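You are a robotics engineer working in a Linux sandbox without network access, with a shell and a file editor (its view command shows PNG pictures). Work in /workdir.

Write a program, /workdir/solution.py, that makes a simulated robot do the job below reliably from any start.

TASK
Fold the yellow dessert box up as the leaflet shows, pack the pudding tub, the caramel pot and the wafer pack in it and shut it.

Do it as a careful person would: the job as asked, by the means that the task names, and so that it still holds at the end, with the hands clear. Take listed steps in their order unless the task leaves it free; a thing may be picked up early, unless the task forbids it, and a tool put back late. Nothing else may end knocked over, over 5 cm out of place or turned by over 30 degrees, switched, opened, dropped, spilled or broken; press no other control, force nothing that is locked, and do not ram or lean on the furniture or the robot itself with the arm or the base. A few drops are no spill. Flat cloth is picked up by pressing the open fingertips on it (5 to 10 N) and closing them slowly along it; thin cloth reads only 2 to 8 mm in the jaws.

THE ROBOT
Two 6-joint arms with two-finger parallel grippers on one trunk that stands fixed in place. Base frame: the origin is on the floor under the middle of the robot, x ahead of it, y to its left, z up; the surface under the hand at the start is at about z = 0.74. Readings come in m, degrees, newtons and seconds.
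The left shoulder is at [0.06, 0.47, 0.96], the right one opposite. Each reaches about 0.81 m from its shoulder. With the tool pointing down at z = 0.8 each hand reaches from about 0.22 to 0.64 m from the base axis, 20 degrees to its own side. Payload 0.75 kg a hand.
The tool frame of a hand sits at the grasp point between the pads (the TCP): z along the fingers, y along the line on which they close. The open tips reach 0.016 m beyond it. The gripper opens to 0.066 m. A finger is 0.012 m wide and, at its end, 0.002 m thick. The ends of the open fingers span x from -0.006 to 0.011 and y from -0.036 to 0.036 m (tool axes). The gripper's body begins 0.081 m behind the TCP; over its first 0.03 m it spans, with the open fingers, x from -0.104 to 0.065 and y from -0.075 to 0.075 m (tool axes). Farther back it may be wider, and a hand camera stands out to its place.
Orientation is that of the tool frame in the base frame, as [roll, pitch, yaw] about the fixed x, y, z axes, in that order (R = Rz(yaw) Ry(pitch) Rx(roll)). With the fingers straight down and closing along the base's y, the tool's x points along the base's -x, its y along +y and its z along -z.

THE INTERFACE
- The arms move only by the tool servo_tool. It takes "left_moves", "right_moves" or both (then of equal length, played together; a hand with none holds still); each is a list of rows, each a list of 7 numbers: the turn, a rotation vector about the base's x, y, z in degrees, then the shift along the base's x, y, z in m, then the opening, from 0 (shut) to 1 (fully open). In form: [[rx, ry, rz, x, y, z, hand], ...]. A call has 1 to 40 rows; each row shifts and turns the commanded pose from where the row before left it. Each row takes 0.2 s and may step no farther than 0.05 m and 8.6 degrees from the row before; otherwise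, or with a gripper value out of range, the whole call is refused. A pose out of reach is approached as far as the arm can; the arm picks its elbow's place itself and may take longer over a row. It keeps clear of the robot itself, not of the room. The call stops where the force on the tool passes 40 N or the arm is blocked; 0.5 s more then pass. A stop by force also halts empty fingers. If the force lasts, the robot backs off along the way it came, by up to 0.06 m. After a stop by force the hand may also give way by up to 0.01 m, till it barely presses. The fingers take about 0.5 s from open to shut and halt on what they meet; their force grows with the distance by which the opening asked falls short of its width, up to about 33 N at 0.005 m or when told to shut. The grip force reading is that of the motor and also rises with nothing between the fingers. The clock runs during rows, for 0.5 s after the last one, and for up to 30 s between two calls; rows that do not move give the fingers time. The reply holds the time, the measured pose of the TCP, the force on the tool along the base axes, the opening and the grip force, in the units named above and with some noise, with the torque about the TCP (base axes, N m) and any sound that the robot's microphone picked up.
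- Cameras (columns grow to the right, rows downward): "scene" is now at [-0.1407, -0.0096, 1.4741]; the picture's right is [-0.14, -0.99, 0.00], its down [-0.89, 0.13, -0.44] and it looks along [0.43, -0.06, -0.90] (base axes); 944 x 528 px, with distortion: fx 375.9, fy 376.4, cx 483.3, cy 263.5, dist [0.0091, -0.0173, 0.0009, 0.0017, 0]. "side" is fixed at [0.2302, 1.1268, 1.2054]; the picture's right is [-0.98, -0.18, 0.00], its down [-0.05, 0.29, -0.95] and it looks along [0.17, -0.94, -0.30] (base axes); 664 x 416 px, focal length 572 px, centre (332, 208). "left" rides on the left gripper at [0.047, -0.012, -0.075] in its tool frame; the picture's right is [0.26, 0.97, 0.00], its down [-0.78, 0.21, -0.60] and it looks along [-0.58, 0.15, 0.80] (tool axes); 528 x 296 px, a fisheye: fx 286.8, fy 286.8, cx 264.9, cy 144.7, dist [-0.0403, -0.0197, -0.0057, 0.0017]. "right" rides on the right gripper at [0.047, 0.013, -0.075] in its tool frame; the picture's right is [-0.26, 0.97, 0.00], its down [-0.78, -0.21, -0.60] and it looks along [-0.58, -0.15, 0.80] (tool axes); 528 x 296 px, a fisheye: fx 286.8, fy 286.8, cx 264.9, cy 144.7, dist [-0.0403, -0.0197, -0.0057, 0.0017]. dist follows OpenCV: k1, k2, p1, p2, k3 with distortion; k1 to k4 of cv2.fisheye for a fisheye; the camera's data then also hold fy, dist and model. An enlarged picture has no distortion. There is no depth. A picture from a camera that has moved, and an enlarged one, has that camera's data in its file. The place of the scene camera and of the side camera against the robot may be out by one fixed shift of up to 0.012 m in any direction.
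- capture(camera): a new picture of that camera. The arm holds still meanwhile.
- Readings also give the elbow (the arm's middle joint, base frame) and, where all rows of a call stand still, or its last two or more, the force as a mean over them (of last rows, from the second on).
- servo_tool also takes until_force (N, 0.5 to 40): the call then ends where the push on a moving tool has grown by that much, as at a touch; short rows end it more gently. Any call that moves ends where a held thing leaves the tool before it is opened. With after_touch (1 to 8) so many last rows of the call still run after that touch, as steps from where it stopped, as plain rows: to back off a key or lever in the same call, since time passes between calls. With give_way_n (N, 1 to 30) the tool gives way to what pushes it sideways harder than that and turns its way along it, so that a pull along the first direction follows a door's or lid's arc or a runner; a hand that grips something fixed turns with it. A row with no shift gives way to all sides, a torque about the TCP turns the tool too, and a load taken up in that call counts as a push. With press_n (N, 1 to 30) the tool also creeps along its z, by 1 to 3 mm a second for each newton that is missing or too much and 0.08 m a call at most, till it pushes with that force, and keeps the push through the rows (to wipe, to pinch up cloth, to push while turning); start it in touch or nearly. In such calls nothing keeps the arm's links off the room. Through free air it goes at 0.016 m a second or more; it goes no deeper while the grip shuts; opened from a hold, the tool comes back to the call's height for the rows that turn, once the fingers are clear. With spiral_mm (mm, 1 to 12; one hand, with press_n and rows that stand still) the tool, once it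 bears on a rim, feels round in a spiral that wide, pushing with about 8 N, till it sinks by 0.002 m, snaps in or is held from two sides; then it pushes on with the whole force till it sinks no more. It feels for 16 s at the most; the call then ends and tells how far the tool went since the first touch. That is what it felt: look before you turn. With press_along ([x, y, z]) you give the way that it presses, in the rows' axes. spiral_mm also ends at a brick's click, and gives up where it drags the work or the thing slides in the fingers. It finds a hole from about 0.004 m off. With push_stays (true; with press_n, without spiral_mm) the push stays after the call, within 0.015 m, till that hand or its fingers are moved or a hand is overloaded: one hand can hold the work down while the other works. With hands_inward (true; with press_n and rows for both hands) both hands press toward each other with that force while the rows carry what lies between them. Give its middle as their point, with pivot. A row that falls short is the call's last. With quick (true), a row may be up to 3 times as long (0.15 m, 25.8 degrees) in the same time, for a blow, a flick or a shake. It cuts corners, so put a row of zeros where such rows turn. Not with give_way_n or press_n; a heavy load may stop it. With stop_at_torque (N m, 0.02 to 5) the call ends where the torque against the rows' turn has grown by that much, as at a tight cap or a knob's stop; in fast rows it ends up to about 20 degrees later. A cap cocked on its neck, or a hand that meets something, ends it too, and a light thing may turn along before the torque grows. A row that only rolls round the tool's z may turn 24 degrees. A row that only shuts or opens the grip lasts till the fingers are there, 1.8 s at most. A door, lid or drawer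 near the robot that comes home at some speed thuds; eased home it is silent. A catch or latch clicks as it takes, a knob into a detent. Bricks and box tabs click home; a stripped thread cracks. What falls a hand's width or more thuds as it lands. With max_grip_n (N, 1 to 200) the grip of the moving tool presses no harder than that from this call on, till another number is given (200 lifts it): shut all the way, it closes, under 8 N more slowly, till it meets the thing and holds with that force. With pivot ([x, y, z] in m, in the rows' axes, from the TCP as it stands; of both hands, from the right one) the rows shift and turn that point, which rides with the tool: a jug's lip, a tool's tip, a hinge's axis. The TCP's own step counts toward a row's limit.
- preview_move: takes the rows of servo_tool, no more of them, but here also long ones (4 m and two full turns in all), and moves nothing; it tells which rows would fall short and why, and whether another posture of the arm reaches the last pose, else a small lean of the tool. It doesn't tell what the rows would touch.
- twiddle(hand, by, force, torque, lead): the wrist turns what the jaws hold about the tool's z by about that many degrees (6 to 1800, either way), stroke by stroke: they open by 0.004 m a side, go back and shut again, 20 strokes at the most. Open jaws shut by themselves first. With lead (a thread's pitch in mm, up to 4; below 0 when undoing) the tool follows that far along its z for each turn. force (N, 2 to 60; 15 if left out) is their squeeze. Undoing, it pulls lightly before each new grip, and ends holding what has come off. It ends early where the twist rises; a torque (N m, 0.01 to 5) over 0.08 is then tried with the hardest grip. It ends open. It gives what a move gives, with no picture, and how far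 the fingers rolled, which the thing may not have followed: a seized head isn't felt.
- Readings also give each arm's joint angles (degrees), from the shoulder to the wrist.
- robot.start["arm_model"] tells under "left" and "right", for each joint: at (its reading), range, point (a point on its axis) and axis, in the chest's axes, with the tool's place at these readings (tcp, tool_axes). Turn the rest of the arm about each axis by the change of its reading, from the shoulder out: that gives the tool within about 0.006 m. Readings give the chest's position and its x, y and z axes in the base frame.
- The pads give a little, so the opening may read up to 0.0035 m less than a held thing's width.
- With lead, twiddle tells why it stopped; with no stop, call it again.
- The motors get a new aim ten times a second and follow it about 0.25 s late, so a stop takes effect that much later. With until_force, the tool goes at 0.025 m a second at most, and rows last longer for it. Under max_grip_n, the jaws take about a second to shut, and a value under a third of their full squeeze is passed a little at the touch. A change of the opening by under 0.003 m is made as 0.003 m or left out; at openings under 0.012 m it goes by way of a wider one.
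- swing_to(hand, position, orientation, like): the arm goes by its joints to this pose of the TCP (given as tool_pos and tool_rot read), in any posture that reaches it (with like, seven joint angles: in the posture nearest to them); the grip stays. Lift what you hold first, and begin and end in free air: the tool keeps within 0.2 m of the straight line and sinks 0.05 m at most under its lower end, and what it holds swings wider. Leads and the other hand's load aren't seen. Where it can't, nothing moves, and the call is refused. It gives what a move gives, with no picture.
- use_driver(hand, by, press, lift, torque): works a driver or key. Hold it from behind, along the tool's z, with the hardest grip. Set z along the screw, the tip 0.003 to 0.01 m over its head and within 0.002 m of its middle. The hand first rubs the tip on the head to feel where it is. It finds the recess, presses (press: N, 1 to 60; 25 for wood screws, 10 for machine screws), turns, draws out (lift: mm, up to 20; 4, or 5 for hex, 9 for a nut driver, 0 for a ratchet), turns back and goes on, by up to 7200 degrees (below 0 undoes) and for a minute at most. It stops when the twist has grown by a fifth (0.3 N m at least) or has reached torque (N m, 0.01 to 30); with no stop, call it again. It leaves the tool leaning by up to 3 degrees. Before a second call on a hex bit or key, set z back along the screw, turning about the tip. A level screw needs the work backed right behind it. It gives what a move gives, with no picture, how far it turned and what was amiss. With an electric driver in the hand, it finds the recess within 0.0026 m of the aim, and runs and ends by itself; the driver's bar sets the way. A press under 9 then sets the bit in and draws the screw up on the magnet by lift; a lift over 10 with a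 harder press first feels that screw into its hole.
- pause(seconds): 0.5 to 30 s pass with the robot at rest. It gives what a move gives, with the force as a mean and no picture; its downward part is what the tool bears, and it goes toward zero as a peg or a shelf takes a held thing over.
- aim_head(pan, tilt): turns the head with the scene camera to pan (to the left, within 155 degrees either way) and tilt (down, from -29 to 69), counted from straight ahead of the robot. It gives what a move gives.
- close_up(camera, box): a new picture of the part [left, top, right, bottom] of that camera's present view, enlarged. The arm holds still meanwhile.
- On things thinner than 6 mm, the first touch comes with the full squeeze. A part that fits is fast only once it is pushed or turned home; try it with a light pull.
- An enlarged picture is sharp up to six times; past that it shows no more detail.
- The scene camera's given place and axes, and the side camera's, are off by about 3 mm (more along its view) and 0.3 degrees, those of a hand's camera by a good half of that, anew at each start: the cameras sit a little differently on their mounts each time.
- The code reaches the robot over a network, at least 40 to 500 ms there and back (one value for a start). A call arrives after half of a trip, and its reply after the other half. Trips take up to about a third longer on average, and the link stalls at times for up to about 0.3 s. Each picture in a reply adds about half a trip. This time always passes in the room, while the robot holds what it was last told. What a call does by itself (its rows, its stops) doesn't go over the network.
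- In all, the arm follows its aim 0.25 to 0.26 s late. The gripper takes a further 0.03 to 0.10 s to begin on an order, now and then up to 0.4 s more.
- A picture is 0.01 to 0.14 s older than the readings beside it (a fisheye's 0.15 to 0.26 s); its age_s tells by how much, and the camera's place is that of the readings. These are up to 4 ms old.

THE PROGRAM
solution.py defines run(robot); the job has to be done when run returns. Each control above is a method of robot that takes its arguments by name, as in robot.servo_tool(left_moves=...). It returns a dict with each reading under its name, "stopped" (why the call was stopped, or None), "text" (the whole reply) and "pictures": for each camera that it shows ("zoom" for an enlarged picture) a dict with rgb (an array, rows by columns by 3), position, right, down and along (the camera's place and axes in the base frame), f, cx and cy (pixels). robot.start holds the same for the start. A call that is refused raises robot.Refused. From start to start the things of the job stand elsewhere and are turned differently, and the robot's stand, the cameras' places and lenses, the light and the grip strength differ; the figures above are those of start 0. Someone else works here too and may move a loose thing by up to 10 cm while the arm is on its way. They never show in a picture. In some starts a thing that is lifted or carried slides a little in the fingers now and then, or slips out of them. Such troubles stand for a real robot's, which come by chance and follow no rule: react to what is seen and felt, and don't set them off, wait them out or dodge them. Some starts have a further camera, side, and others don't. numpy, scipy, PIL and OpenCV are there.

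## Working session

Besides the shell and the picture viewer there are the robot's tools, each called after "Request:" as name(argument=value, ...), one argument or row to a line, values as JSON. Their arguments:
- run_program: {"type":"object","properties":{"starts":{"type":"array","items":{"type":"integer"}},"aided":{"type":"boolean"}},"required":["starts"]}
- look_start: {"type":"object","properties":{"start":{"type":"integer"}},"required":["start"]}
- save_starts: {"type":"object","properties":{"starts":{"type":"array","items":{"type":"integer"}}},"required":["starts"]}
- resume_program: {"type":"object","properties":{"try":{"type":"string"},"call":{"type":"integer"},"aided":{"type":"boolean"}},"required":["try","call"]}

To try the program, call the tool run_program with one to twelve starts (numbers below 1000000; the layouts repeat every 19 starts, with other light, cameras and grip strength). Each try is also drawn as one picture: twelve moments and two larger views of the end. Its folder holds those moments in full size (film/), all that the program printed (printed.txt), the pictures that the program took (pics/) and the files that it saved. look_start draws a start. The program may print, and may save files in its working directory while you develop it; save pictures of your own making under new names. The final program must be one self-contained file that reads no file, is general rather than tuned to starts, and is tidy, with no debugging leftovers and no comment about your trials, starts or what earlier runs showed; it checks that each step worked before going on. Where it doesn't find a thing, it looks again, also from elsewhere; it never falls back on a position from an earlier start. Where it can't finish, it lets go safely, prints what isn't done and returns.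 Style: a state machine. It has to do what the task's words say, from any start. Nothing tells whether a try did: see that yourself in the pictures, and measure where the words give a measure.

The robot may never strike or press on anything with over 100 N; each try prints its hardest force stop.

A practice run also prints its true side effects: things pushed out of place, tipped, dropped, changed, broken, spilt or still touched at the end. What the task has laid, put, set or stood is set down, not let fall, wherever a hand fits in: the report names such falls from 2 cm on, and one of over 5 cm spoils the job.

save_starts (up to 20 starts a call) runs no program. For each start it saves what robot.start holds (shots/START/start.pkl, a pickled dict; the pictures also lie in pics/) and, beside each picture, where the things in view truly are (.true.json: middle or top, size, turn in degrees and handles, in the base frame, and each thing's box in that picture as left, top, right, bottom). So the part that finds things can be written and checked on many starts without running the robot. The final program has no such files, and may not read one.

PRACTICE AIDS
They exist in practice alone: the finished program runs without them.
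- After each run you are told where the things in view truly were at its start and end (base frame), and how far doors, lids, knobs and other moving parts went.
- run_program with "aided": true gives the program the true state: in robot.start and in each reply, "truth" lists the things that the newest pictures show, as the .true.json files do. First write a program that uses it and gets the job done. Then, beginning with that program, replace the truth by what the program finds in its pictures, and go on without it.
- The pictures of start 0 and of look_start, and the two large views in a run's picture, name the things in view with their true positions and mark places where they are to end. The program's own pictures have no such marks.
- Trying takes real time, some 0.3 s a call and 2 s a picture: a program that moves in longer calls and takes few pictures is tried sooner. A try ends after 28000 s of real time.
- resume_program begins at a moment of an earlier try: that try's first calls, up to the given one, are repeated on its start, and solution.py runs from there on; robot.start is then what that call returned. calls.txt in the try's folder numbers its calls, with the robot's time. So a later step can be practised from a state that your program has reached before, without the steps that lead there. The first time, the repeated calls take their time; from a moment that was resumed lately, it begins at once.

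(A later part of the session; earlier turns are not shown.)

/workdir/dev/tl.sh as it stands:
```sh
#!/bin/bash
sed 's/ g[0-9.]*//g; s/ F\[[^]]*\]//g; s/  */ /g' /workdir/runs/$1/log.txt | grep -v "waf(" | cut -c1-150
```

Request:
resume_program(
  try="122_start247",
  call=412,
  aided=true,
)

```text
start 247: the program ran to its end; ended at 1280 s after 177 calls; force stops 0; side effects: none; picture: runs/124_start247/film.png
truly, at the start (base frame, m): yellow dessert box middle [0.397, -0.026, 0.757], turned 180.0 degrees; pudding tub middle [0.434, 0.217, 0.772], turned -55.0 degrees; yellow dessert box inside top [0.397, -0.028, 0.759], turned 180.0 degrees; caramel pot middle [0.306, 0.31, 0.772], turned 4.0 degrees; wafer pack middle [0.524, 0.146, 0.772], turned -74.0 degrees; yellow dessert box back wall middle [0.396, -0.117, 0.757], turned to -0.0 degrees (shut 90.0, open 0.0); yellow dessert box right side middle [0.281, -0.025, 0.757], turned to 0.0 degrees (shut 90.0, open 0.0); yellow dessert box right back ear middle [0.28, -0.115, 0.757], turned to 0.0 degrees (shut 90.0, open 0.0); white prep board middle [0.397, -0.028, 0.748], turned -90.0 degrees; yellow dessert box front wall middle [0.397, 0.065, 0.757], turned to -0.0 degrees (shut 90.0, open 0.0); yellow dessert box lid middle [0.395, -0.202, 0.757], turned to 0.0 degrees (shut 90.0, open 0.0); yellow dessert box right front ear middle [0.282, 0.067, 0.757], turned to -0.0 degrees (shut 90.0, open 0.0); yellow dessert box right lid wing middle [0.29, -0.204, 0.757], turned to 0.0 degrees (shut 90.0, open 0.0); yellow dessert box wall top middle [0.398, 0.092, 0.757], turned to -0.0 degrees (shut 90.0, open 0.0); yellow dessert box left side middle [0.512, -0.027, 0.757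], turned to 0.0 degrees (shut 90.0, open 0.0); yellow dessert box left back ear middle [0.511, -0.117, 0.757], turned to 0.0 degrees (shut 90.0, open 0.0)
truly, at the end (base frame, m): yellow dessert box middle [0.431, 0.044, 0.757], turned -154.0 degrees; pudding tub middle [0.395, -0.001, 0.775], turned -22.0 degrees; yellow dessert box inside top [0.431, 0.042, 0.759], turned -154.0 degrees; caramel pot middle [0.439, 0.018, 0.775], turned 30.0 degrees; wafer pack middle [0.476, 0.057, 0.775], turned -64.0 degrees; yellow dessert box wall top middle [0.403, 0.101, 0.805], turned to 91.0 degrees (shut 90.0, open 0.0); yellow dessert box left front ear middle [0.459, 0.128, 0.782], turned to 89.6 degrees (shut 90.0, open 0.0); yellow dessert box front wall middle [0.401, 0.104, 0.782], turned to 89.4 degrees (shut 90.0, open 0.0); yellow dessert box inner wall middle [0.404, 0.097, 0.782], turned to 88.1 degrees (shut 90.0, open 0.0); yellow dessert box right front ear middle [0.347, 0.073, 0.782], turned to 89.6 degrees (shut 90.0, open 0.0); yellow dessert box right lid wing middle [0.381, -0.053, 0.854], turned to 87.6 degrees (shut 90.0, open 0.0); yellow dessert box left side middle [0.513, 0.084, 0.782], turned to 89.4 degrees (shut 90.0, open 0.0); yellow dessert box right back ear middle [0.401, -0.042, 0.782], turned to 88.6 degrees (shut 90.0, open 0.0)
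truly, parts that move: yellow dessert box back wall turns from 90 (shut) to 0 (open) degrees: -0 at the start, -3.4 to 90.6 on the way, 69.2 at the end; yellow dessert box right side turns from 90 (shut) to 0 (open) degrees: 0 at the start, -0.1 to 146.6 on the way, 89.4 at the end; yellow dessert box right back ear turns from 90 (shut) to 0 (open) degrees: 0 at the start, -27.3 to 170.5 on the way, 88.6 at the end; yellow dessert box front wall turns from 90 (shut) to 0 (open) degrees: -0 at the start, -0 to 91.1 on the way, 89.4 at the end; yellow dessert box lid turns from 90 (shut) to 0 (open) degrees: 0 at the start, -0.1 to 85.2 on the way, 57.9 at the end; yellow dessert box right front ear turns from 90 (shut) to 0 (open) degrees: -0 at the start, -27.4 to 141.2 on the way, 89.6 at the end; yellow dessert box right lid wing turns from 90 (shut) to 0 (open) degrees: 0 at the start, -0.5 to 172 on the way, 87.6 at the end; yellow dessert box wall top turns from 90 (shut) to 0 (open) degrees: -0 at the start, -0 to 96.5 on the way, 91 at the end
shut_lid: the flap did not bend under the lid
shut_lid: the flap did not bend under the lid
shut_lid: the flap did not bend under the lid
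shut_lid: the flap did not bend under the lid
Not done: shut lid and all that follows (4 tries to shut the lid were not enough).
shut_lid 589 {'shut the lid': 5, 'recover': 4}
```

```bash
cd /workdir/dev; ./tl.sh 124_start247
```

```text
[412] pack 0.393 -0.004 -0.2 B=29/34 L=24/19 Fl=57 Wn=98/95 Wf=89/93
 .420 l@[ 0 59 53] e[-1 -2 1] box 0.393 -0.005 -1 B34
 .423 l@[ 0 59 53] e[-2 -2 1] r@[ 0 -54 100] e[ 1 1 -1] box 0.392 -0.004 -1 B86 L40 Fl56
 .425 l@[ 0 59 53] e[-2 -2 1] r@[ 0 -79 58] e[ 1 0 -2] box 0.392 -0.004 -1 B89 L37 Fl56
 .427 l@[ 0 59 53] e[-1 -1 1] r@[ 0 -49 55] e[ 1 -3 -4] box 0.393 -0.003 0 B91 L49 Fl56
 .429 l@[ 0 99 78] e[ 1 -1 -1] r@[ 0 -49 55] e[ 1 -1 -1] box 0.392 0.001 0 B91 L46 Fl56
[430] shut_lid 0.392 0.004 0.4 B=89 L=46 Fl=57
 .437 l@[ 0 35 141] e[1 0 2] r@[ 0 -57 55] e[1 1 1] box 0.393 0.006 1 B91 L41 Fl56
 .439 l@[ 0 41 122] e[ 1 -4 5] r@[ 0 -50 55] e[-1 1 -1] box 0.393 0.006 1 B90 L49 Fl70
 .443 l@[ 0 40 106] e[3 2 1] r@[ 0 -48 54] e[ 2 -4 -3] box 0.395 0.002 1 B84 L67 Fl63
 .447 l@[ 0 33 95] e[ 3 4 -1] r@[ 0 -47 53] e[ 3 -8 -3] box 0.396 -0.001 1 B86 L82 Fl63
 .451 l@[ 0 43 80] e[6 5 0] r@[ 0 -46 52] e[ 7 -6 -2] box 0.398 0.001 1 B87 L85 Fl52
 flap_bend 53
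 .456 l@[ 0 67 118] e[-8 -5 -1] r@[ 0 -79 83] e[-5 10 9] box 0.394 -0.001 1 B67 L56 Fl52
[457] shut_lid 0.394 -0.001 0.9 B=52 L=50 Fl=50
> shut the lid 1
 .464 l@[ 0 59 53] e[-1 4 1] box 0.394 -0.001 1 L50
 .467 l@[ 0 59 53] e[ 2 11 2] r@[ 0 -33 86] e[ 27 -14 22] box 0.409 0.019 13 B68 L59 Fl52
 .469 l@[ 0 59 53] e[ 2 11 1] r@[ 0 -68 49] e[5 2 8] box 0.409 0.019 13 B76 L57 Fl52
 .471 l@[ 0 59 53] e[ 2 11 1] r@[ 0 -47 53] e[ 6 -4 1] box 0.409 0.019 13 B84 L53 Fl59
 .473 l@[ 1 99 78] e[0 1 1] r@[ 0 -47 53] e[3 1 1] box 0.409 0.019 12 B84 L58 Fl54
[474] shut_lid 0.408 0.018 12.5 B=85 L=58 Fl=55
 .481 l@[ 0 59 116] e[2 0 1] r@[-28 -61 53] e[ 2 1 -2] box 0.409 0.019 12 B83 L61 Fl54
 .483 l@[ 0 57 110] e[ 0 -3 2] r@[ 0 -48 54] e[-5 5 1] box 0.416 0.033 15 B83 L66 Fl54
 .487 l@[ 0 52 103] e[1 1 0] r@[ 0 -48 54] e[0 1 0] box 0.418 0.027 14 B84 L69 Fl58
 .489 l@[ 0 44 94] e[ 3 5 -1] r@[ 0 -47 53] e[ 0 -3 -3] box 0.422 0.020 13 B85 L73 Fl58
 .493 l@[ 0 37 87] e[5 4 1] r@[ 0 -46 52] e[ 5 -8 -2] box 0.426 0.017 14 B86 L84 Fl58
 flap_bend 55
> recover 1
 .498 l@[ 0 61 126] e[-6 -6 -2] r@[ 0 -79 83] e[-2 6 1] box 0.425 0.015 13 B69 L57 Fl52
[499] shut_lid 0.425 0.014 13.4 B=49 L=54/51 Fl=51
> shut the lid 2
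 .507 l@[ 0 59 53] e[3 1 0] box 0.425 0.017 14 L50
 .510 l@[ 0 59 53] e[ 1 5 -5] r@[ 0 -33 86] e[ 26 -16 15] box 0.427 0.037 21 B65 L60 Fl52
 .512 l@[ 0 59 53] e[ 1 5 -5] r@[ 0 -68 49] e[9 0 9] box 0.427 0.037 21 B68 L59 Fl52
 .514 l@[ 0 59 53] e[ 1 5 -5] r@[ 0 -47 53] e[2 0 1] box 0.427 0.037 21 B80 L59 Fl52
 .516 l@[ 9 98 78] e[6 3 0] r@[ 0 -47 53] e[1 1 1] box 0.427 0.038 21 B80 L60 Fl49
[517] shut_lid 0.426 0.038 20.4 B=80 L=59 Fl=50
 .522 l@[ 0 52 125] e[1 2 1] r@[-15 -68 53] e[0 2 0] box 0.427 0.038 21 B80 L60 Fl50
 .524 l@[ 0 51 119] e[ 0 1 -1] r@[ 0 -47 53] e[-6 6 1] box 0.424 0.052 22 B83 L64 Fl51
 .528 l@[ 0 47 111] e[2 0 2] r@[ 0 -47 53] e[ 0 1 -2] box 0.427 0.047 21 B83 L64 Fl65
 .532 l@[ 0 37 102] e[3 5 0] r@[ 0 -47 53] e[ 6 -5 3] box 0.435 0.037 22 B84 L69 Fl61
 .536 l@[ 0 30 95] e[ 2 4 -2] r@[ 0 -46 52] e[ 8 -10 -4] box 0.436 0.032 21 B86 L81 Fl59
 flap_bend 63
> recover 2
 .541 l@[ 0 54 133] e[-4 -9 3] r@[ 0 -79 83] e[-9 6 -2] box 0.431 0.032 21 B70 L58 Fl55
[542] shut_lid 0.431 0.031 21.4 B=53 L=48 Fl=59
> shut the lid 3
 .550 l@[ 0 59 53] e[-2 -1 -1] box 0.431 0.033 22 L51
 .553 l@[ 0 59 53] e[-4 2 -6] r@[ -2 -34 86] e[ 26 -18 10] box 0.427 0.050 26 B65 L61 Fl55
 .555 l@[ 0 59 53] e[-5 3 -6] r@[ 0 -68 49] e[8 0 8] box 0.427 0.051 27 B67 L59 Fl55
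 .557 l@[ 0 59 53] e[-5 2 -5] r@[ 0 -47 53] e[2 2 3] box 0.427 0.051 27 B80 L59 Fl55
 .559 l@[15 96 78] e[-1 -2 1] r@[ 0 -47 53] e[1 3 3] box 0.427 0.051 26 B80 L60 Fl54
[560] shut_lid 0.426 0.051 26.4 B=81 L=58 Fl=56
 .567 l@[ 0 52 122] e[2 3 1] r@[ -8 -66 53] e[0 4 2] box 0.426 0.051 26 B80 L60 Fl54
 .569 l@[ 0 50 116] e[1 2 1] r@[ 0 -47 54] e[-5 6 2] box 0.422 0.060 27 B82 L63 Fl57
 .573 l@[ 0 45 109] e[1 1 0] r@[ 0 -47 54] e[-2 1 -1] box 0.426 0.055 27 B83 L66 Fl64
 .577 l@[ 0 38 101] e[3 4 1] r@[ 0 -47 53] e[ 7 -5 0] box 0.432 0.049 27 B84 L72 Fl63
 .581 l@[ 0 31 94] e[0 4 0] r@[ 0 -46 52] e[ 7 -9 -2] box 0.432 0.046 27 B86 L84 Fl59
 flap_bend 63
> recover 3
 .586 l@[ 0 55 132] e[-7 -7 -2] r@[ 0 -79 83] e[-7 7 2] box 0.431 0.044 26 B69 L58 Fl56
[587] shut_lid 0.431 0.043 26.3 B=51 L=51 Fl=58
END shut_lid 589 451
```

```bash
cd /workdir/dev && ls && wc -l core.py model.py vision.py eyes.py act.py carry.py job.py dbg.py && cat act.py
```

```text
act.py
act_v1.py
act_v2.py
amiss.py
an10.py
an11.py
an12.py
an13.py
an14.py
an15.py
an16.py
an17.py
an18.py
an19.py
an20.py
an21.py
an22.py
an23.py
an24.py
an25.py
an26.py
an27.py
an30.py
an31.py
an32.py
an33.py
an34.py
an4.py
an40.py
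an41.py
an42.py
an43.py
an44.py
an5.py
an50.py
an51.py
an52.py
an60.py
an61.py
an70.py
an71.py
an72.py
an73.py
an74.py
an80.py
an81.py
an82.py
an83.py
an9.py
b.sh
bot.py
calset.py
carry.py
clipset.py
core.py
core_v1.py
dbg.py
dbg_v1.py
dry.sh
e1.py
e10.py
e11.py
e12.py
e13.py
e14.py
e15.py
e16.py
e17.py
e18.py
e19.py
e2.py
e20.py
e21.py
e22.py
e23.py
e24.py
e25.py
e26.py
e27.py
e28.py
e29.py
e3.py
e30.py
e31.py
e32.py
e4.py
e5.py
e6.py
e7.py
e8.py
e9.py
eyes.py
fake.py
final.sh
final_v1.txt
final_v10.txt
final_v2.txt
final_v3.txt
final_v4.txt
final_v5.txt
final_v6.txt
final_v7.txt
final_v8.txt
final_v9.txt
go.sh
job.py
kin.py
last.sh
lg.sh
lib0.py
looks.py
mk.sh
mkset.py
model.py
mont.py
off.py
ov.py
pairs81.pkl
peek.py
peek2.py
r192.py
rect.py
rl.sh
snaps.py
sub.py
tl.sh
tuckset.py
unused.py
v076
v087
v10
v3
v4
v5
v6
v7
v8
v9
vis0.py
vision.py
w247.py
   345 core.py
   137 model.py
   419 vision.py
   132 eyes.py
   416 act.py
   219 carry.py
   370 job.py
   171 dbg.py
  2209 total


# ---- Folding ----

def park(rig, *arms):
    """Take hands that touch nothing out of the way and out of the picture."""
    height = rig.box.corners()[:, 2].max() - BOARD_TOP + 0.05 if rig.box else 0.15
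    ways = {}
    for arm in arms:
        if not arm.parked:
            arm.trim = np.zeros(6)
            rest = dict(p=np.array([0.32, 0.45 * arm.side, 0.95]), R=leaning(-arm.side * X))
            ways[arm] = rig.travel(arm, rest, max(height, 0.1))
    if ways:
        rig.together(ways, quick=True, max_grip_n=200)
    for arm in ways:
        if arm.adrift:
            rig.regain(arm)
        arm.parked = True


def let_go(rig, *arms):
    """Ease off, open what is shut, and draw back along the fingers."""
    ways = {arm: [dict(force=0 * Z, rows=2), dict(gap=max(arm.gap, 0.03), rows=1 if arm.gap > 0.03 else 4),
                  dict(p=arm.p - 0.045 * arm.R[:, 2])] for arm in arms if not arm.parked}
    if ways:
        rig.together(ways)


def reaching(arm, place, leant):
    """Tool axes with as little more lean as it takes to reach a place."""
    for more in range(0, 16, 2):
        if arm.chain.slack(**at(place, leant(more))) > 0.02:
            break
    return leant(more)


def hold(rig, arm, u, v, lean, towards=None, closing=None, force=20, gap=0.0, height=3):
    """Press on the box from above with both fingertips."""
    box = rig.box
    place = box.at(u, v, height)
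    towards = box.along(*towards) if towards else unit((arm.chain.points[0] - place) * [1, 1, 0])
    R = reaching(arm, place, lambda more: leaning(box.along(*(closing or (-arm.side, 0))), towards, lean + more))
    rig.go(arm, at(place + 0.015 * Z, R, gap=gap))
    rig.settle(arm, within=0.003)
    rig.move(arm, at(place, R, step=0.008), dict(force=-force * Z))


def drag(rig, goal, v):
    """Slide the box over the board under the two right fingertips."""
    arm = rig.right
    hold(rig, arm, 0, v, 15, towards=(0, -1), force=6, gap=0.06)
    T = turn(Z, goal.yaw - rig.box.yaw)
    p = goal.at(0, 0) + T @ (arm.p - rig.box.at(0, 0))
    rig.move(arm, dict(force=2 * unit(p - arm.p) - 6 * Z), dict(p=p, R=T @ arm.R, step=0.011), wait=2)
    rig.box = goal


class Hook:
    """The outer finger of an open hand, as a hook under a cut edge that turns about a crease."""

    def __init__(self, rig, arm, crease, edge, tilt=12, lean=10):
        self.rig, self.arm, self.edge = rig, arm, edge
        point, axis = rig.box.on('base', *PANELS[crease][1]), unit(rig.box.along(*HINGES[crease][1]))
        self.pivot = point + axis * ((edge - point) @ axis)
        spoke = edge - self.pivot
        self.out, self.length = unit(spoke * [1, 1, 0]), np.linalg.norm(spoke)
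        self.start = np.degrees(np.arcsin(spoke[2] / self.length))
        across = axis * np.sign(axis @ (arm.chain.points[0] - edge))
        tilt = min(tilt, np.interp(edge[0], [0.24, 0.26, 0.28, 0.3], [5, 12, 17, 35]))  # the robot's own deck is close
        R = reaching(arm, edge - 0.025 * self.out,
                     lambda more: turn(np.cross(Z, self.out), tilt - more / 3) @ leaning(np.cross(Z, across), across, lean + more))
        roll = max(abs(arm.chain.posture(self.pivot + self.length * unit(self.out + k * Z), R)[0][5]) for k in (0, 1, 2, 9))
        self.R = R @ turn(Z, 180) if roll > np.radians(170) else R
        self.corner = tip(np.sign(self.R[:, 1] @ self.out)) - 0.004 * np.sign(self.R[2, 0]) * min(lean / 10, 1) * X
        self.depth, self.push, self.arc = 0, 0, []

    def at(self, point, share=1, **more):
        """The waypoint with a point on the pad, a share of the hook's depth up from the tip."""
        return at(point, self.R, self.corner - share * self.depth * Z, **more)

    def catch(self, push, lowest, depth=0.012):
        """Come down outside the edge and bear on it, no lower than lowest over the board or than the other finger allows."""
        lowest = max(lowest, 0.001 - FULL_GAP * abs(self.R[2, 1]))
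        self.depth, self.push = min(depth, self.edge[2] - BOARD_TOP - lowest), push
        self.rig.go(self.arm, self.at(self.edge + 0.012 * (self.out - self.R[:, 2]), 0, gap=FULL_GAP))
        self.rig.settle(self.arm, within=0.0015)
        self.rig.move(self.arm, self.at(self.edge + 0.01 * self.out, step=0.008, force=-2 * Z),
                      self.at(self.edge, force=-Z - push * self.out, rows=3), dict(rows=1))

    def swing(self, top, pace, moment=0.1, press=0):
        """Take the edge up to an angle; toward the upright the finger goes over to the outer face."""
        for angle in np.linspace(self.start, top, int((top - self.start) / pace) + 2)[1:]:
            c, s, over = np.cos(np.radians(angle)), np.sin(np.radians(angle)), np.interp(angle, [60, 90], [0, 1])
            radial, normal, r = c * self.out + s * Z, c * Z - s * self.out, self.length - 0.012 * over
            force = moment / r * min((angle - self.start) / 15, 1) * normal - np.interp(angle, [30, 60], [self.push, 0]) * radial
            self.arc.append(self.at(self.pivot + r * radial - 0.0015 * over * normal, 1 - over, force=force, rows=1))
        self.rig.move(self.arm, *self.arc, *[dict(force=press * normal)] * (press > 0), wait=2)
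        if press:
            self.rig.move(self.arm, dict(force=normal), *self.arc[-2:-7:-1])

    def leave(self, rise):
        """Let the edge go, outward and upward."""
        p = self.arm.p
        self.rig.move(self.arm, dict(p=p + 0.012 * self.out + rise * Z, force=0 * Z, rows=3), dict(p=p + 0.03 * self.out + 0.045 * Z))


def prime_side(rig, s, top):
    """Pin one side down and lift the whole blank by the opposite, overhanging one: the pinned side keeps a slant."""
    if s == FAR:
        hold(rig, rig.right, 118, -133, 0, closing=(0, 1), gap=0.064)
        hook = Hook(rig, rig.left, ('side', s), rig.box.on(('side', -s), -139.7, 30), lean=12)
    else:
        hold(rig, rig.left, -118, 45, 10, towards=(0, 1), closing=(0, 1), gap=0.064)
        hook = Hook(rig, rig.right, ('side', s), rig.box.on(('side', -s), 139.7, -45), lean=25)
    hook.catch(1.7, -0.012)
    hook.swing(top, 4, moment=0.25)
    rig.move(hook.arm, *hook.arc[-2::-1], hook.at(hook.edge, force=0 * Z))
    hook.leave(0)
    rig.box.bends['side', s] = 9


def fold_side(rig, s, press):
    """Fold a side far over, so that it springs back to about upright."""
    edge = rig.box.on(('side', s), s * 139.7, -38)
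    hook = Hook(rig, rig.right, ('side', s), edge, lean=10 if s == NEAR else 20)
    hook.catch(1.7, 0 if rig.floor(edge, 0.002) == BOARD_TOP else -0.008)
    hook.swing(150, 8, press=press)
    hook.leave(0.03)
    rig.box.bends['side', s] = 80


def fold_ear(rig, arm, ear, lean, squeeze):
    """Sweep an ear round with the outer finger, held low, and squeeze it toward its side."""
    box, s, out = rig.box, ear[1], PANELS[ear][2][1]
    R = leaning(box.along(-out, 0), box.along(0, out), lean)
    outer = np.sign(R[:, 1] @ box.along(s, 0))

    def finger(u, v, gap, fu=0, fv=0, height=10, **more):
        return at(box.at(s * u, out * v, height), R, tip(outer, gap / 1000), gap=gap / 1000, force=box.along(s * fu, out * fv), **more)

    v = 104 if out > 0 else 101
    way = [(138, v, 66), (94, v, 50, -1), (76, v - 3, 44, -1.2)] if box.bends[ear] < 55 else [(62, 104, 44)]
    rig.go(arm, finger(*way[0], height=60))
    rig.settle(arm, within=0.003)
    rig.move(arm, *[finger(*point) for point in way], finger(62, 90, 44, -0.8, -0.8), finger(54, 70, 44, 0, -1), step=0.01)
    way = (55, 48, 36, 0.5, -1), (60, 40, 27, 0.8, -0.8), (66, 34, 18, 1, -0.7), (73, 31, 10, 1.5, -0.5)
    rig.move(arm, *[finger(*point) for point in way[:squeeze]], step=0.008, wait=2)
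    rig.move(arm, finger(54, 40, 10, height=25, rows=3), finger(52, 50, 10, height=80, rows=3))
    box.bends[ear] = 68 + 5 * squeeze


def grip_side(rig, arm, s, lean=23):
    """Take a side by its faces, which stands it upright."""
    box, v = rig.box, 22 * arm.side
    R = leaning(box.along(-arm.side, 0), box.along(0, arm.side), lean)
    rig.go(arm, at(box.at(s * 97, v + 3 * arm.side, 65), R, gap=0.05))
    rig.move(arm, at(box.at(s * 95, v, 20), R, step=0.015), at(box.at(s * 91.5, v, 20), R, gap=0, rows=4), wait=2)
    box.bends['side', s] = 90


def raise_front(rig):
    """Tilt the blank by its near side, hook the front edge, and swing the front wall up."""
    box, holder = rig.box, rig.right
    grip_side(rig, holder, NEAR)
    held = holder.p
    rig.move(holder, dict(p=held + box.along(0.003, 0, 0.04), step=0.008, force=box.along(0, 0.7)))
    hook = Hook(rig, rig.left, 'front', box.on('inner', 0, 168) + 0.0192 * Z, tilt=20, lean=0)
    hook.catch(1.9, 0.002)
    rig.move(holder, dict(p=held, step=0.008, force=box.along(0, 1.5)), dict(force=box.along(0, 1, -15)))
    hook.swing(100, 6)
    hook.leave(0.03)
    box.bends['front'] = 50


def roll_front(rig):
    """Stand the front wall up, roll the inner wall over the ears and pinch it against them."""
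    box, arm = rig.box, rig.left
    grip_side(rig, rig.right, NEAR)
    rig.move(rig.right, dict(force=box.along(0, 1, -15)))

    def finger(v, height, gap, fv=0, fz=0, lean=0, up=0, side=-1, **more):
        R = leaning(box.along(0, 1), box.along(0, 1), lean)
        local = tip(side, gap / 1000) - np.array([0, 0.4 * up + 2 * (up > 0), up]) / 1000
        return at(box.at(28, v, height), R, local, gap=gap / 1000, force=box.along(0, fv, fz), **more)

    angles = np.radians([20, 35, 50, 65, 80, 95])
    over = [finger(62 - 40 * s + 3 * c, 50 + 40 * c + 3 * s, gap, -2.3 * c * c, -2.8 * s, 14, rows=2)
            for c, s, gap in zip(np.cos(angles), np.sin(angles), (66, 66, 66, 62, 56, 51))]
    down = finger(25, 36, 46, 0, -2.5, 13, rows=2), finger(31, 24, 39, 0, -2, 10, rows=2), finger(39, 19, 29, 0, -1, 6, rows=2)
    if box.bends['rim'] + box.bends['inner'] < 65:
        _, v, height = box.measure(box.on('inner', 0, 168))
        rig.go(arm, finger(v + 30, height, 0, lean=28, up=12), height=0.13)
        way = []
        for angle in np.linspace(np.degrees(np.arctan2(height, v - 66.6)), 90, 9):
            c, s, push = np.cos(np.radians(angle)), np.sin(np.radians(angle)), np.interp(angle, [30, 70], [1.5, 0])
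            way.append(finger(66.6 + 101 * c + 1.5 * s, 101 * s, np.interp(angle, [45, 90], [0, 60]),
                              -push * c - 0.5 * s, 0.5 * c - push * s, np.interp(angle, [50, 90], [28, 12]), 12, rows=1 if way else 6))
        rig.move(arm, *way)
        rig.move(arm, *over[:3])
        rig.move(arm, *over[3:])
        rig.move(arm, *down, finger(39, 3.5, 30, 0, -8, rows=5), wait=2)
        rig.move(arm, finger(39, 5, 30, rows=2), finger(54, 5, 14, rows=4), dict(rows=2), dict(finger(58.5, 8, 9, rows=2), gap=0))
    else:  # creased already: the rim stands higher, so the finger keeps to the inner wall's face, where it cannot jam
        rig.go(arm, finger(122, 60, 66, lean=42, side=1), height=0.13)
        way = (112, 26, 66, 0), (92, 28, 66, -1.5), (78, 36, 66, -2.8), (68, 39, 66, -3.2)
        rig.move(arm, *[finger(*point, lean=42, side=1) for point in way], step=0.008, wait=3)
        rig.move(arm, finger(68, 39, 52, -3.2, lean=30, side=1, rows=4), finger(68, 38, 45, -3, lean=16, side=1, rows=5), wait=1)
        rig.move(arm, *down, wait=2)
        rig.move(arm, finger(54, 15, 14, rows=4), dict(rows=2), dict(finger(58.5, 13, 9, rows=2), gap=0))
    rig.move(arm, dict(rows=2), wait=5)
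    box.bends.update({'front': 90, 'rim': 80, 'inner': 100, **{(part, s): 90 for part in ('side', 'front ear') for s in (NEAR, FAR)}})
    if 0.006 < rig.gap(arm) < 0.013:
        rig.move(arm, dict(rows=2), max_grip_n=6)
        seat_pinched_wall(rig)
    rig.move(arm, finger(38, 16, 60, rows=5), finger(38, 30, 60))


def seat_pinched_wall(rig):
    """While the left hand pinches the front wall, press its rim down with the right hand till the tabs click."""
    arm = rig.right
    let_go(rig, arm)
    pinched = rig.box.measure(rig.pose(rig.left)[0])[1]
    box = Box(*rig.box.at(0, pinched - 63.3)[:2], rig.box.yaw)
    R = leaning(box.along(1, 0.8), box.along(-1, -0.9), 33)
    rig.move(arm, at(box.at(-104, 10, 80), R, gap=0), at(box.at(-88, 62, 70), R), at(box.at(-72, 62, 64), R), step=0.015)
    rig.settle(arm, within=0.0015)
    rig.move(arm, at(box.at(-72, 62, 52), R, step=0.008))
    for force in 14, 20, 26:
        if rig.heard.count('click') < 2:
            rig.move(arm, dict(force=-force * Z), wait=2)
    rig.move(arm, dict(force=0 * Z, rows=3), at(box.at(-80, 55, 80), R))


def press_rim(rig, lean, force):
    """Press on the top of the front wall with both fingertips of the left hand."""
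    box, arm = rig.box, rig.left
    R = leaning(box.along(-1, 0), box.along(0, 1), lean)
    corner = tip() - 0.004 * np.sign(R[2, 0]) * X
    rig.go(arm, at(box.at(0, 62, 70), R, corner, gap=0.06))
    rig.settle(arm, within=0.0015)
    rig.move(arm, at(box.at(0, 62, 51), R, corner, step=0.008), dict(force=-force * Z), wait=2)


def on_front_wall(box, u=-15, height=22, **more):
    """The waypoint with the fingers on both faces of the front wall."""
    return at(box.at(u, 63.3, height), leaning(box.along(0, 1), box.along(-1, 0), 20), **more)


def grip_front_wall(rig):
    rig.go(rig.left, on_front_wall(rig.box, -28, 65, gap=0.04))
    rig.move(rig.left, on_front_wall(rig.box, step=0.015), dict(gap=0, rows=3), wait=3)
    if not 0.005 < rig.gap(rig.left) < 0.016:
        raise Setback('the fingers missed the front wall')


def slide_tray(rig, goal):
    """Slide the box over the board by its front wall."""
    grip_front_wall(rig)
    rig.move(rig.left, on_front_wall(goal, step=0.011), wait=2)
    rig.settle(rig.left, within=0.004, tries=1)
    rig.box = goal


def raise_back(rig):
    """Tip the tray by its front wall, hook the end of the flap, and swing the back wall up."""
    box, holder, grip = rig.box, rig.left, on_front_wall(rig.box)
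    grip_front_wall(rig)
    edge, T = box.at(0, 68, 0), turn(box.along(-1, 0), 10)
    rig.move(holder, dict(p=edge + T @ (grip['p'] - edge), R=T @ grip['R'], rows=4))
    hook = Hook(rig, rig.right, 'back', box.on('flap', 15, -272) + 0.041 * Z, tilt=35, lean=0)
    hook.catch(0.8, 0.002, depth=0.024)
    rig.move(holder, dict(grip, rows=4), dict(force=-12 * Z))
    hook.swing(96, 4)
    rig.move(hook.arm, *[dict(point, force=point['force'] / 2) for point in hook.arc[:int(0.46 * len(hook.arc)):-1]])
    hook.leave(0.03)
    box.bends.update(back=33, lid=5)


def wing_jaws(box, s, roll, out, v, gap, flip=1, slant=0, **more):
    """The waypoint with the fingers along a wing's crease, rolled round it and so far out from it."""
    c, n = np.cos(np.radians(roll)), np.sin(np.radians(roll))
    R = frame(box.along(s * c * slant, 1, n * slant, 'lid'), flip * box.along(-s * n, 0, c, 'lid'))
    return at(box.on('lid', s * (87.1 + out * c), v, out * n), R, gap=gap / 1000, **more)


def turn_wing(rig, s):
    """Turn a wing up by its faces; the lid is bent forward meanwhile, so that it stays steep."""
    box, arm, start = rig.box, rig.right, rig.box.bends['wing', s]
    rig.go(arm, wing_jaws(box, s, start, 24, -250, 60), height=0.2)
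    rig.move(arm, dict(rows=2), wing_jaws(box, s, start, 23, -200, 60, step=0.015), dict(gap=0, rows=3), wait=2)
    shapes = [box.bent({'lid': lid}) for lid in np.linspace(box.bends['lid'], 44, 18)]
    rig.move(arm, *[wing_jaws(shape, s, roll, 23, -200, 0, rows=1) for shape, roll in zip(shapes, np.linspace(start, 112, 18))], wait=2)
    rig.move(arm, wing_jaws(shapes[-1], s, 95, 28, -200, 50, rows=4), wing_jaws(shapes[-1], s, 95, 40, -290, 50))
    box.bends.update({('wing', s): 55, 'lid': 20})


def pinch_wing(rig, s, ahead):
    """Take wing and lid from outside and pinch the fold flat. The lid is pushed some degrees ahead, so that it lies on its finger."""
    box, arm = rig.box, rig.right

    def jaws(roll, *place, pushed=0, **more):
        return wing_jaws(box.bent({'back': box.bends['back'] + pushed}), s, roll, *place, -s, 0.34 * (180 - roll) / 60, **more)

    rig.go(arm, jaws(120, -18, -305, 66), height=0.2)
    rig.move(arm, dict(rows=2), jaws(120, -18, -260, 66), dict(rows=2), jaws(120, -14, -190, 66), step=0.012, wait=1)
    way = [jaws(180 - half, 33 * np.cos(np.radians(half)) - 12 + half / 9, -190, 66 * np.sin(np.radians(half)), pushed=ahead, rows=2)
           for half in np.linspace(60, 0, 11)]
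    rig.move(arm, jaws(120, 6, -190, 66, pushed=ahead, rows=4), *way[:5], wait=1)
    rig.move(arm, *way[5:], wait=3)
    rig.move(arm, jaws(160, 18, -190, 28, pushed=ahead / 2, rows=3), jaws(135, 5, -190, 66, rows=4), jaws(135, -5, -300, 66), step=0.02)
    box.bends['wing', s] = 92


def fold_flap(rig, top):
    """Take the flap by its faces and bend it beyond square. The tray is free to slide and to rock meanwhile."""
    box, arm, start = rig.box, rig.right, rig.box.bends['flap']
    heel, rock = box.at(0, -66.6), max(box.bends['back'] + box.bends['lid'] - 40, 0)

    def jaws(flap, v, gap, **more):
        shape, T = box.bent({'flap': flap}), turn(box.along(1, 0), np.interp(flap, [60, top], [0, rock]))
        R = T @ frame(shape.along(0, 1, 0, 'flap'), shape.along(0, 0, 1, 'flap'))
        return at(heel + T @ (shape.on('flap', 0, v) - heel), R, gap=gap / 1000, **more)

    rig.go(arm, jaws(start, -300, 60), height=0.2)
    rig.move(arm, jaws(start, -250, 60, step=0.015), dict(gap=0, rows=3), wait=2)
    rig.move(arm, *[jaws(flap, -250, 0, rows=1) for flap in np.linspace(start, top, 28)[1:]], wait=2)
    rig.move(arm, *[jaws(flap, -250, 0, rows=1) for flap in np.linspace(top, 62, 13)[1:]], wait=2)
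    rig.move(arm, dict(gap=0.05, rows=4), jaws(62, -300, 50), step=0.015)
    box.bends['flap'] = 60


def straddle(box, lid, fv=0, fz=0, **more):
    """The waypoint with one fingertip behind the back wall and the other on the lid."""
    shape = box.bent({'back': 90, 'lid': lid})
    heel, crease, up = box.at(0, -68.3, 28), shape.on('lid', 0, -114.7, -1.5), shape.along(0, -1, 0, 'lid')
    k = (crease - heel) @ up
    toe = crease + up * (np.sqrt(k * k + FULL_GAP ** 2 - (crease - heel) @ (crease - heel)) - k)
    return at(heel, frame(np.cross(toe - heel, box.along(1, 0)), toe - heel), tip(-1), gap=FULL_GAP, force=box.along(0, fv, fz), **more)


def raise_lid(rig):
    """Push the lid up and half over, and end astride of its crease."""
    box, arm = rig.box, rig.right

    def finger(back, lid, v, w, lean, push=0, shift=(0, 0, 0), **more):
        shape = box.bent({'back': back, 'lid': lid})
        R, force = leaning(box.along(0, 1), box.along(0, -1), lean), push * shape.along(0, 0, 1, 'lid')
        return at(shape.on('lid', 0, v, w) + box.along(*shift) / 1000, R, tip(1), gap=FULL_GAP, force=force, **more)

    back, lid = box.bends['back'], box.bends['lid']
    more = np.clip(lid - 18, 0, 30)
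    rig.go(arm, finger(back, lid, -238, 0, 35, shift=(0, -55, 70)), height=0.18)
    way = [finger(back, lid, -238, 0, 35, shift=(0, -35, 10)), finger(back, lid, -238, 0, 35, shift=(0, -16, -12))]
    for t in np.linspace(0, 1, 9):
        shape = back + t * (90 - back), lid + t * (28 + more - lid)
        way.append(finger(*shape, -224 + 30 * t * t, -3 - 8 * max(np.cos(np.radians(sum(shape))), 0), 35 - 0.7 * more * t, t))
    rig.move(arm, *way, step=0.012)
    rig.move(arm, finger(90, 28 + more, -165, -3, 34 - 0.5 * more, 1), finger(90, 28 + more, -146, -3, 36, 1), step=0.008, wait=2)
    behind = straddle(box, 36 + 0.7 * more, 1, -0.6)
    rig.move(arm, dict(behind, p=behind['p'] + box.along(0, -0.008, -0.004)), straddle(box, 48 + more / 3, 1.3, -1.4), step=0.005, wait=2)
    box.bends.update(back=90, lid=45 + more / 2)


def on_flap(box, lid, flap, out, w=-1.5, push=0, **more):
    """The waypoint with both left fingertips on the flap, some mm out from its crease, pushing toward the lid's hinge."""
    shape = box.bent({'lid': lid, 'flap': flap})
    place = shape.on('flap', 0, -238 - out, w)
    force = push * unit(shape.on('lid', 0, -114.7) - place) - 0.15 * push * Z
    return at(place, leaning(box.along(-1, 0), box.along(0, 1), 32), tip(), gap=0.05, force=force, **more)


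def lower_lid(rig, lid, flap, out, push):
    """Bring the lid and the flap to these bends between both hands."""
    box = rig.box
    rig.together({rig.left: [on_flap(box, lid, flap, out, push=push, rows=4)],
                  rig.right: [straddle(box, lid - 3, 0.95 * push, rows=4)]}, wait=1)
    rig.settle(rig.left, rig.right, within=0.002, tries=2)


def bend_flap_under(rig):
    """Push near the flap's edge. Near its crease, the lid would give way before the flap does."""
    box, arm = rig.box, rig.left
    start, flap = box.bends['lid'], box.bends['flap']
    rig.go(arm, on_flap(box, start, flap, 33, -25))
    rig.settle(arm, within=0.0015)
    rig.move(arm, on_flap(box, start, flap, 33, step=0.008), wait=1)
    for lid, *rest in BEND(flap):
        lower_lid(rig, max(lid, min(start, 60)), *rest)


BEND=lambda flap:((52, flap + 10, 33, 1.5), (56, flap + 26, 33, 2.5), (59, 100, 32, 3), (63, 118, 28, 3.3))


def tuck_flap(rig):
    """Lower the bent flap behind the front wall and press the lid on."""
    box, arm, holder = rig.box, rig.left, rig.right
    lower_lid(rig, 70, 123, 24, 3.3)
    lower_lid(rig, 75.5, 122, 24, 3.2)
    rig.move(holder, straddle(box, 76, 4, -4, rows=3))
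    arm.trim, holder.trim = np.zeros(6), np.zeros(6)
    away = dict(p=arm.p + box.along(0, 0.025, 0.004), force=0 * Z, rows=5)
    rig.together({arm: [away], holder: [straddle(box, 78, 0.5, -5, rows=5)]}, wait=1)
    rig.move(holder, straddle(box, 88, 0, -7, rows=5), wait=2)
    rig.move(arm, dict(p=arm.p + 0.03 * Z))
    box.bends.update(lid=90, flap=90)


def press_lid(rig, force):
    """Press the front of the lid home while the right hand leaves, and let go slowly, or it may spring up again."""
    arm = rig.left
    hold(rig, arm, 0, 42, 25, towards=(0, 1), force=force, gap=0.05, height=49)
    let_go(rig, rig.right)
    park(rig, rig.right)
    rig.move(arm, dict(force=0 * Z, rows=6), dict(rows=4), dict(p=arm.p + 0.012 * Z, rows=18))
    rig.box.bends.update(back=88, lid=93, flap=86)
```

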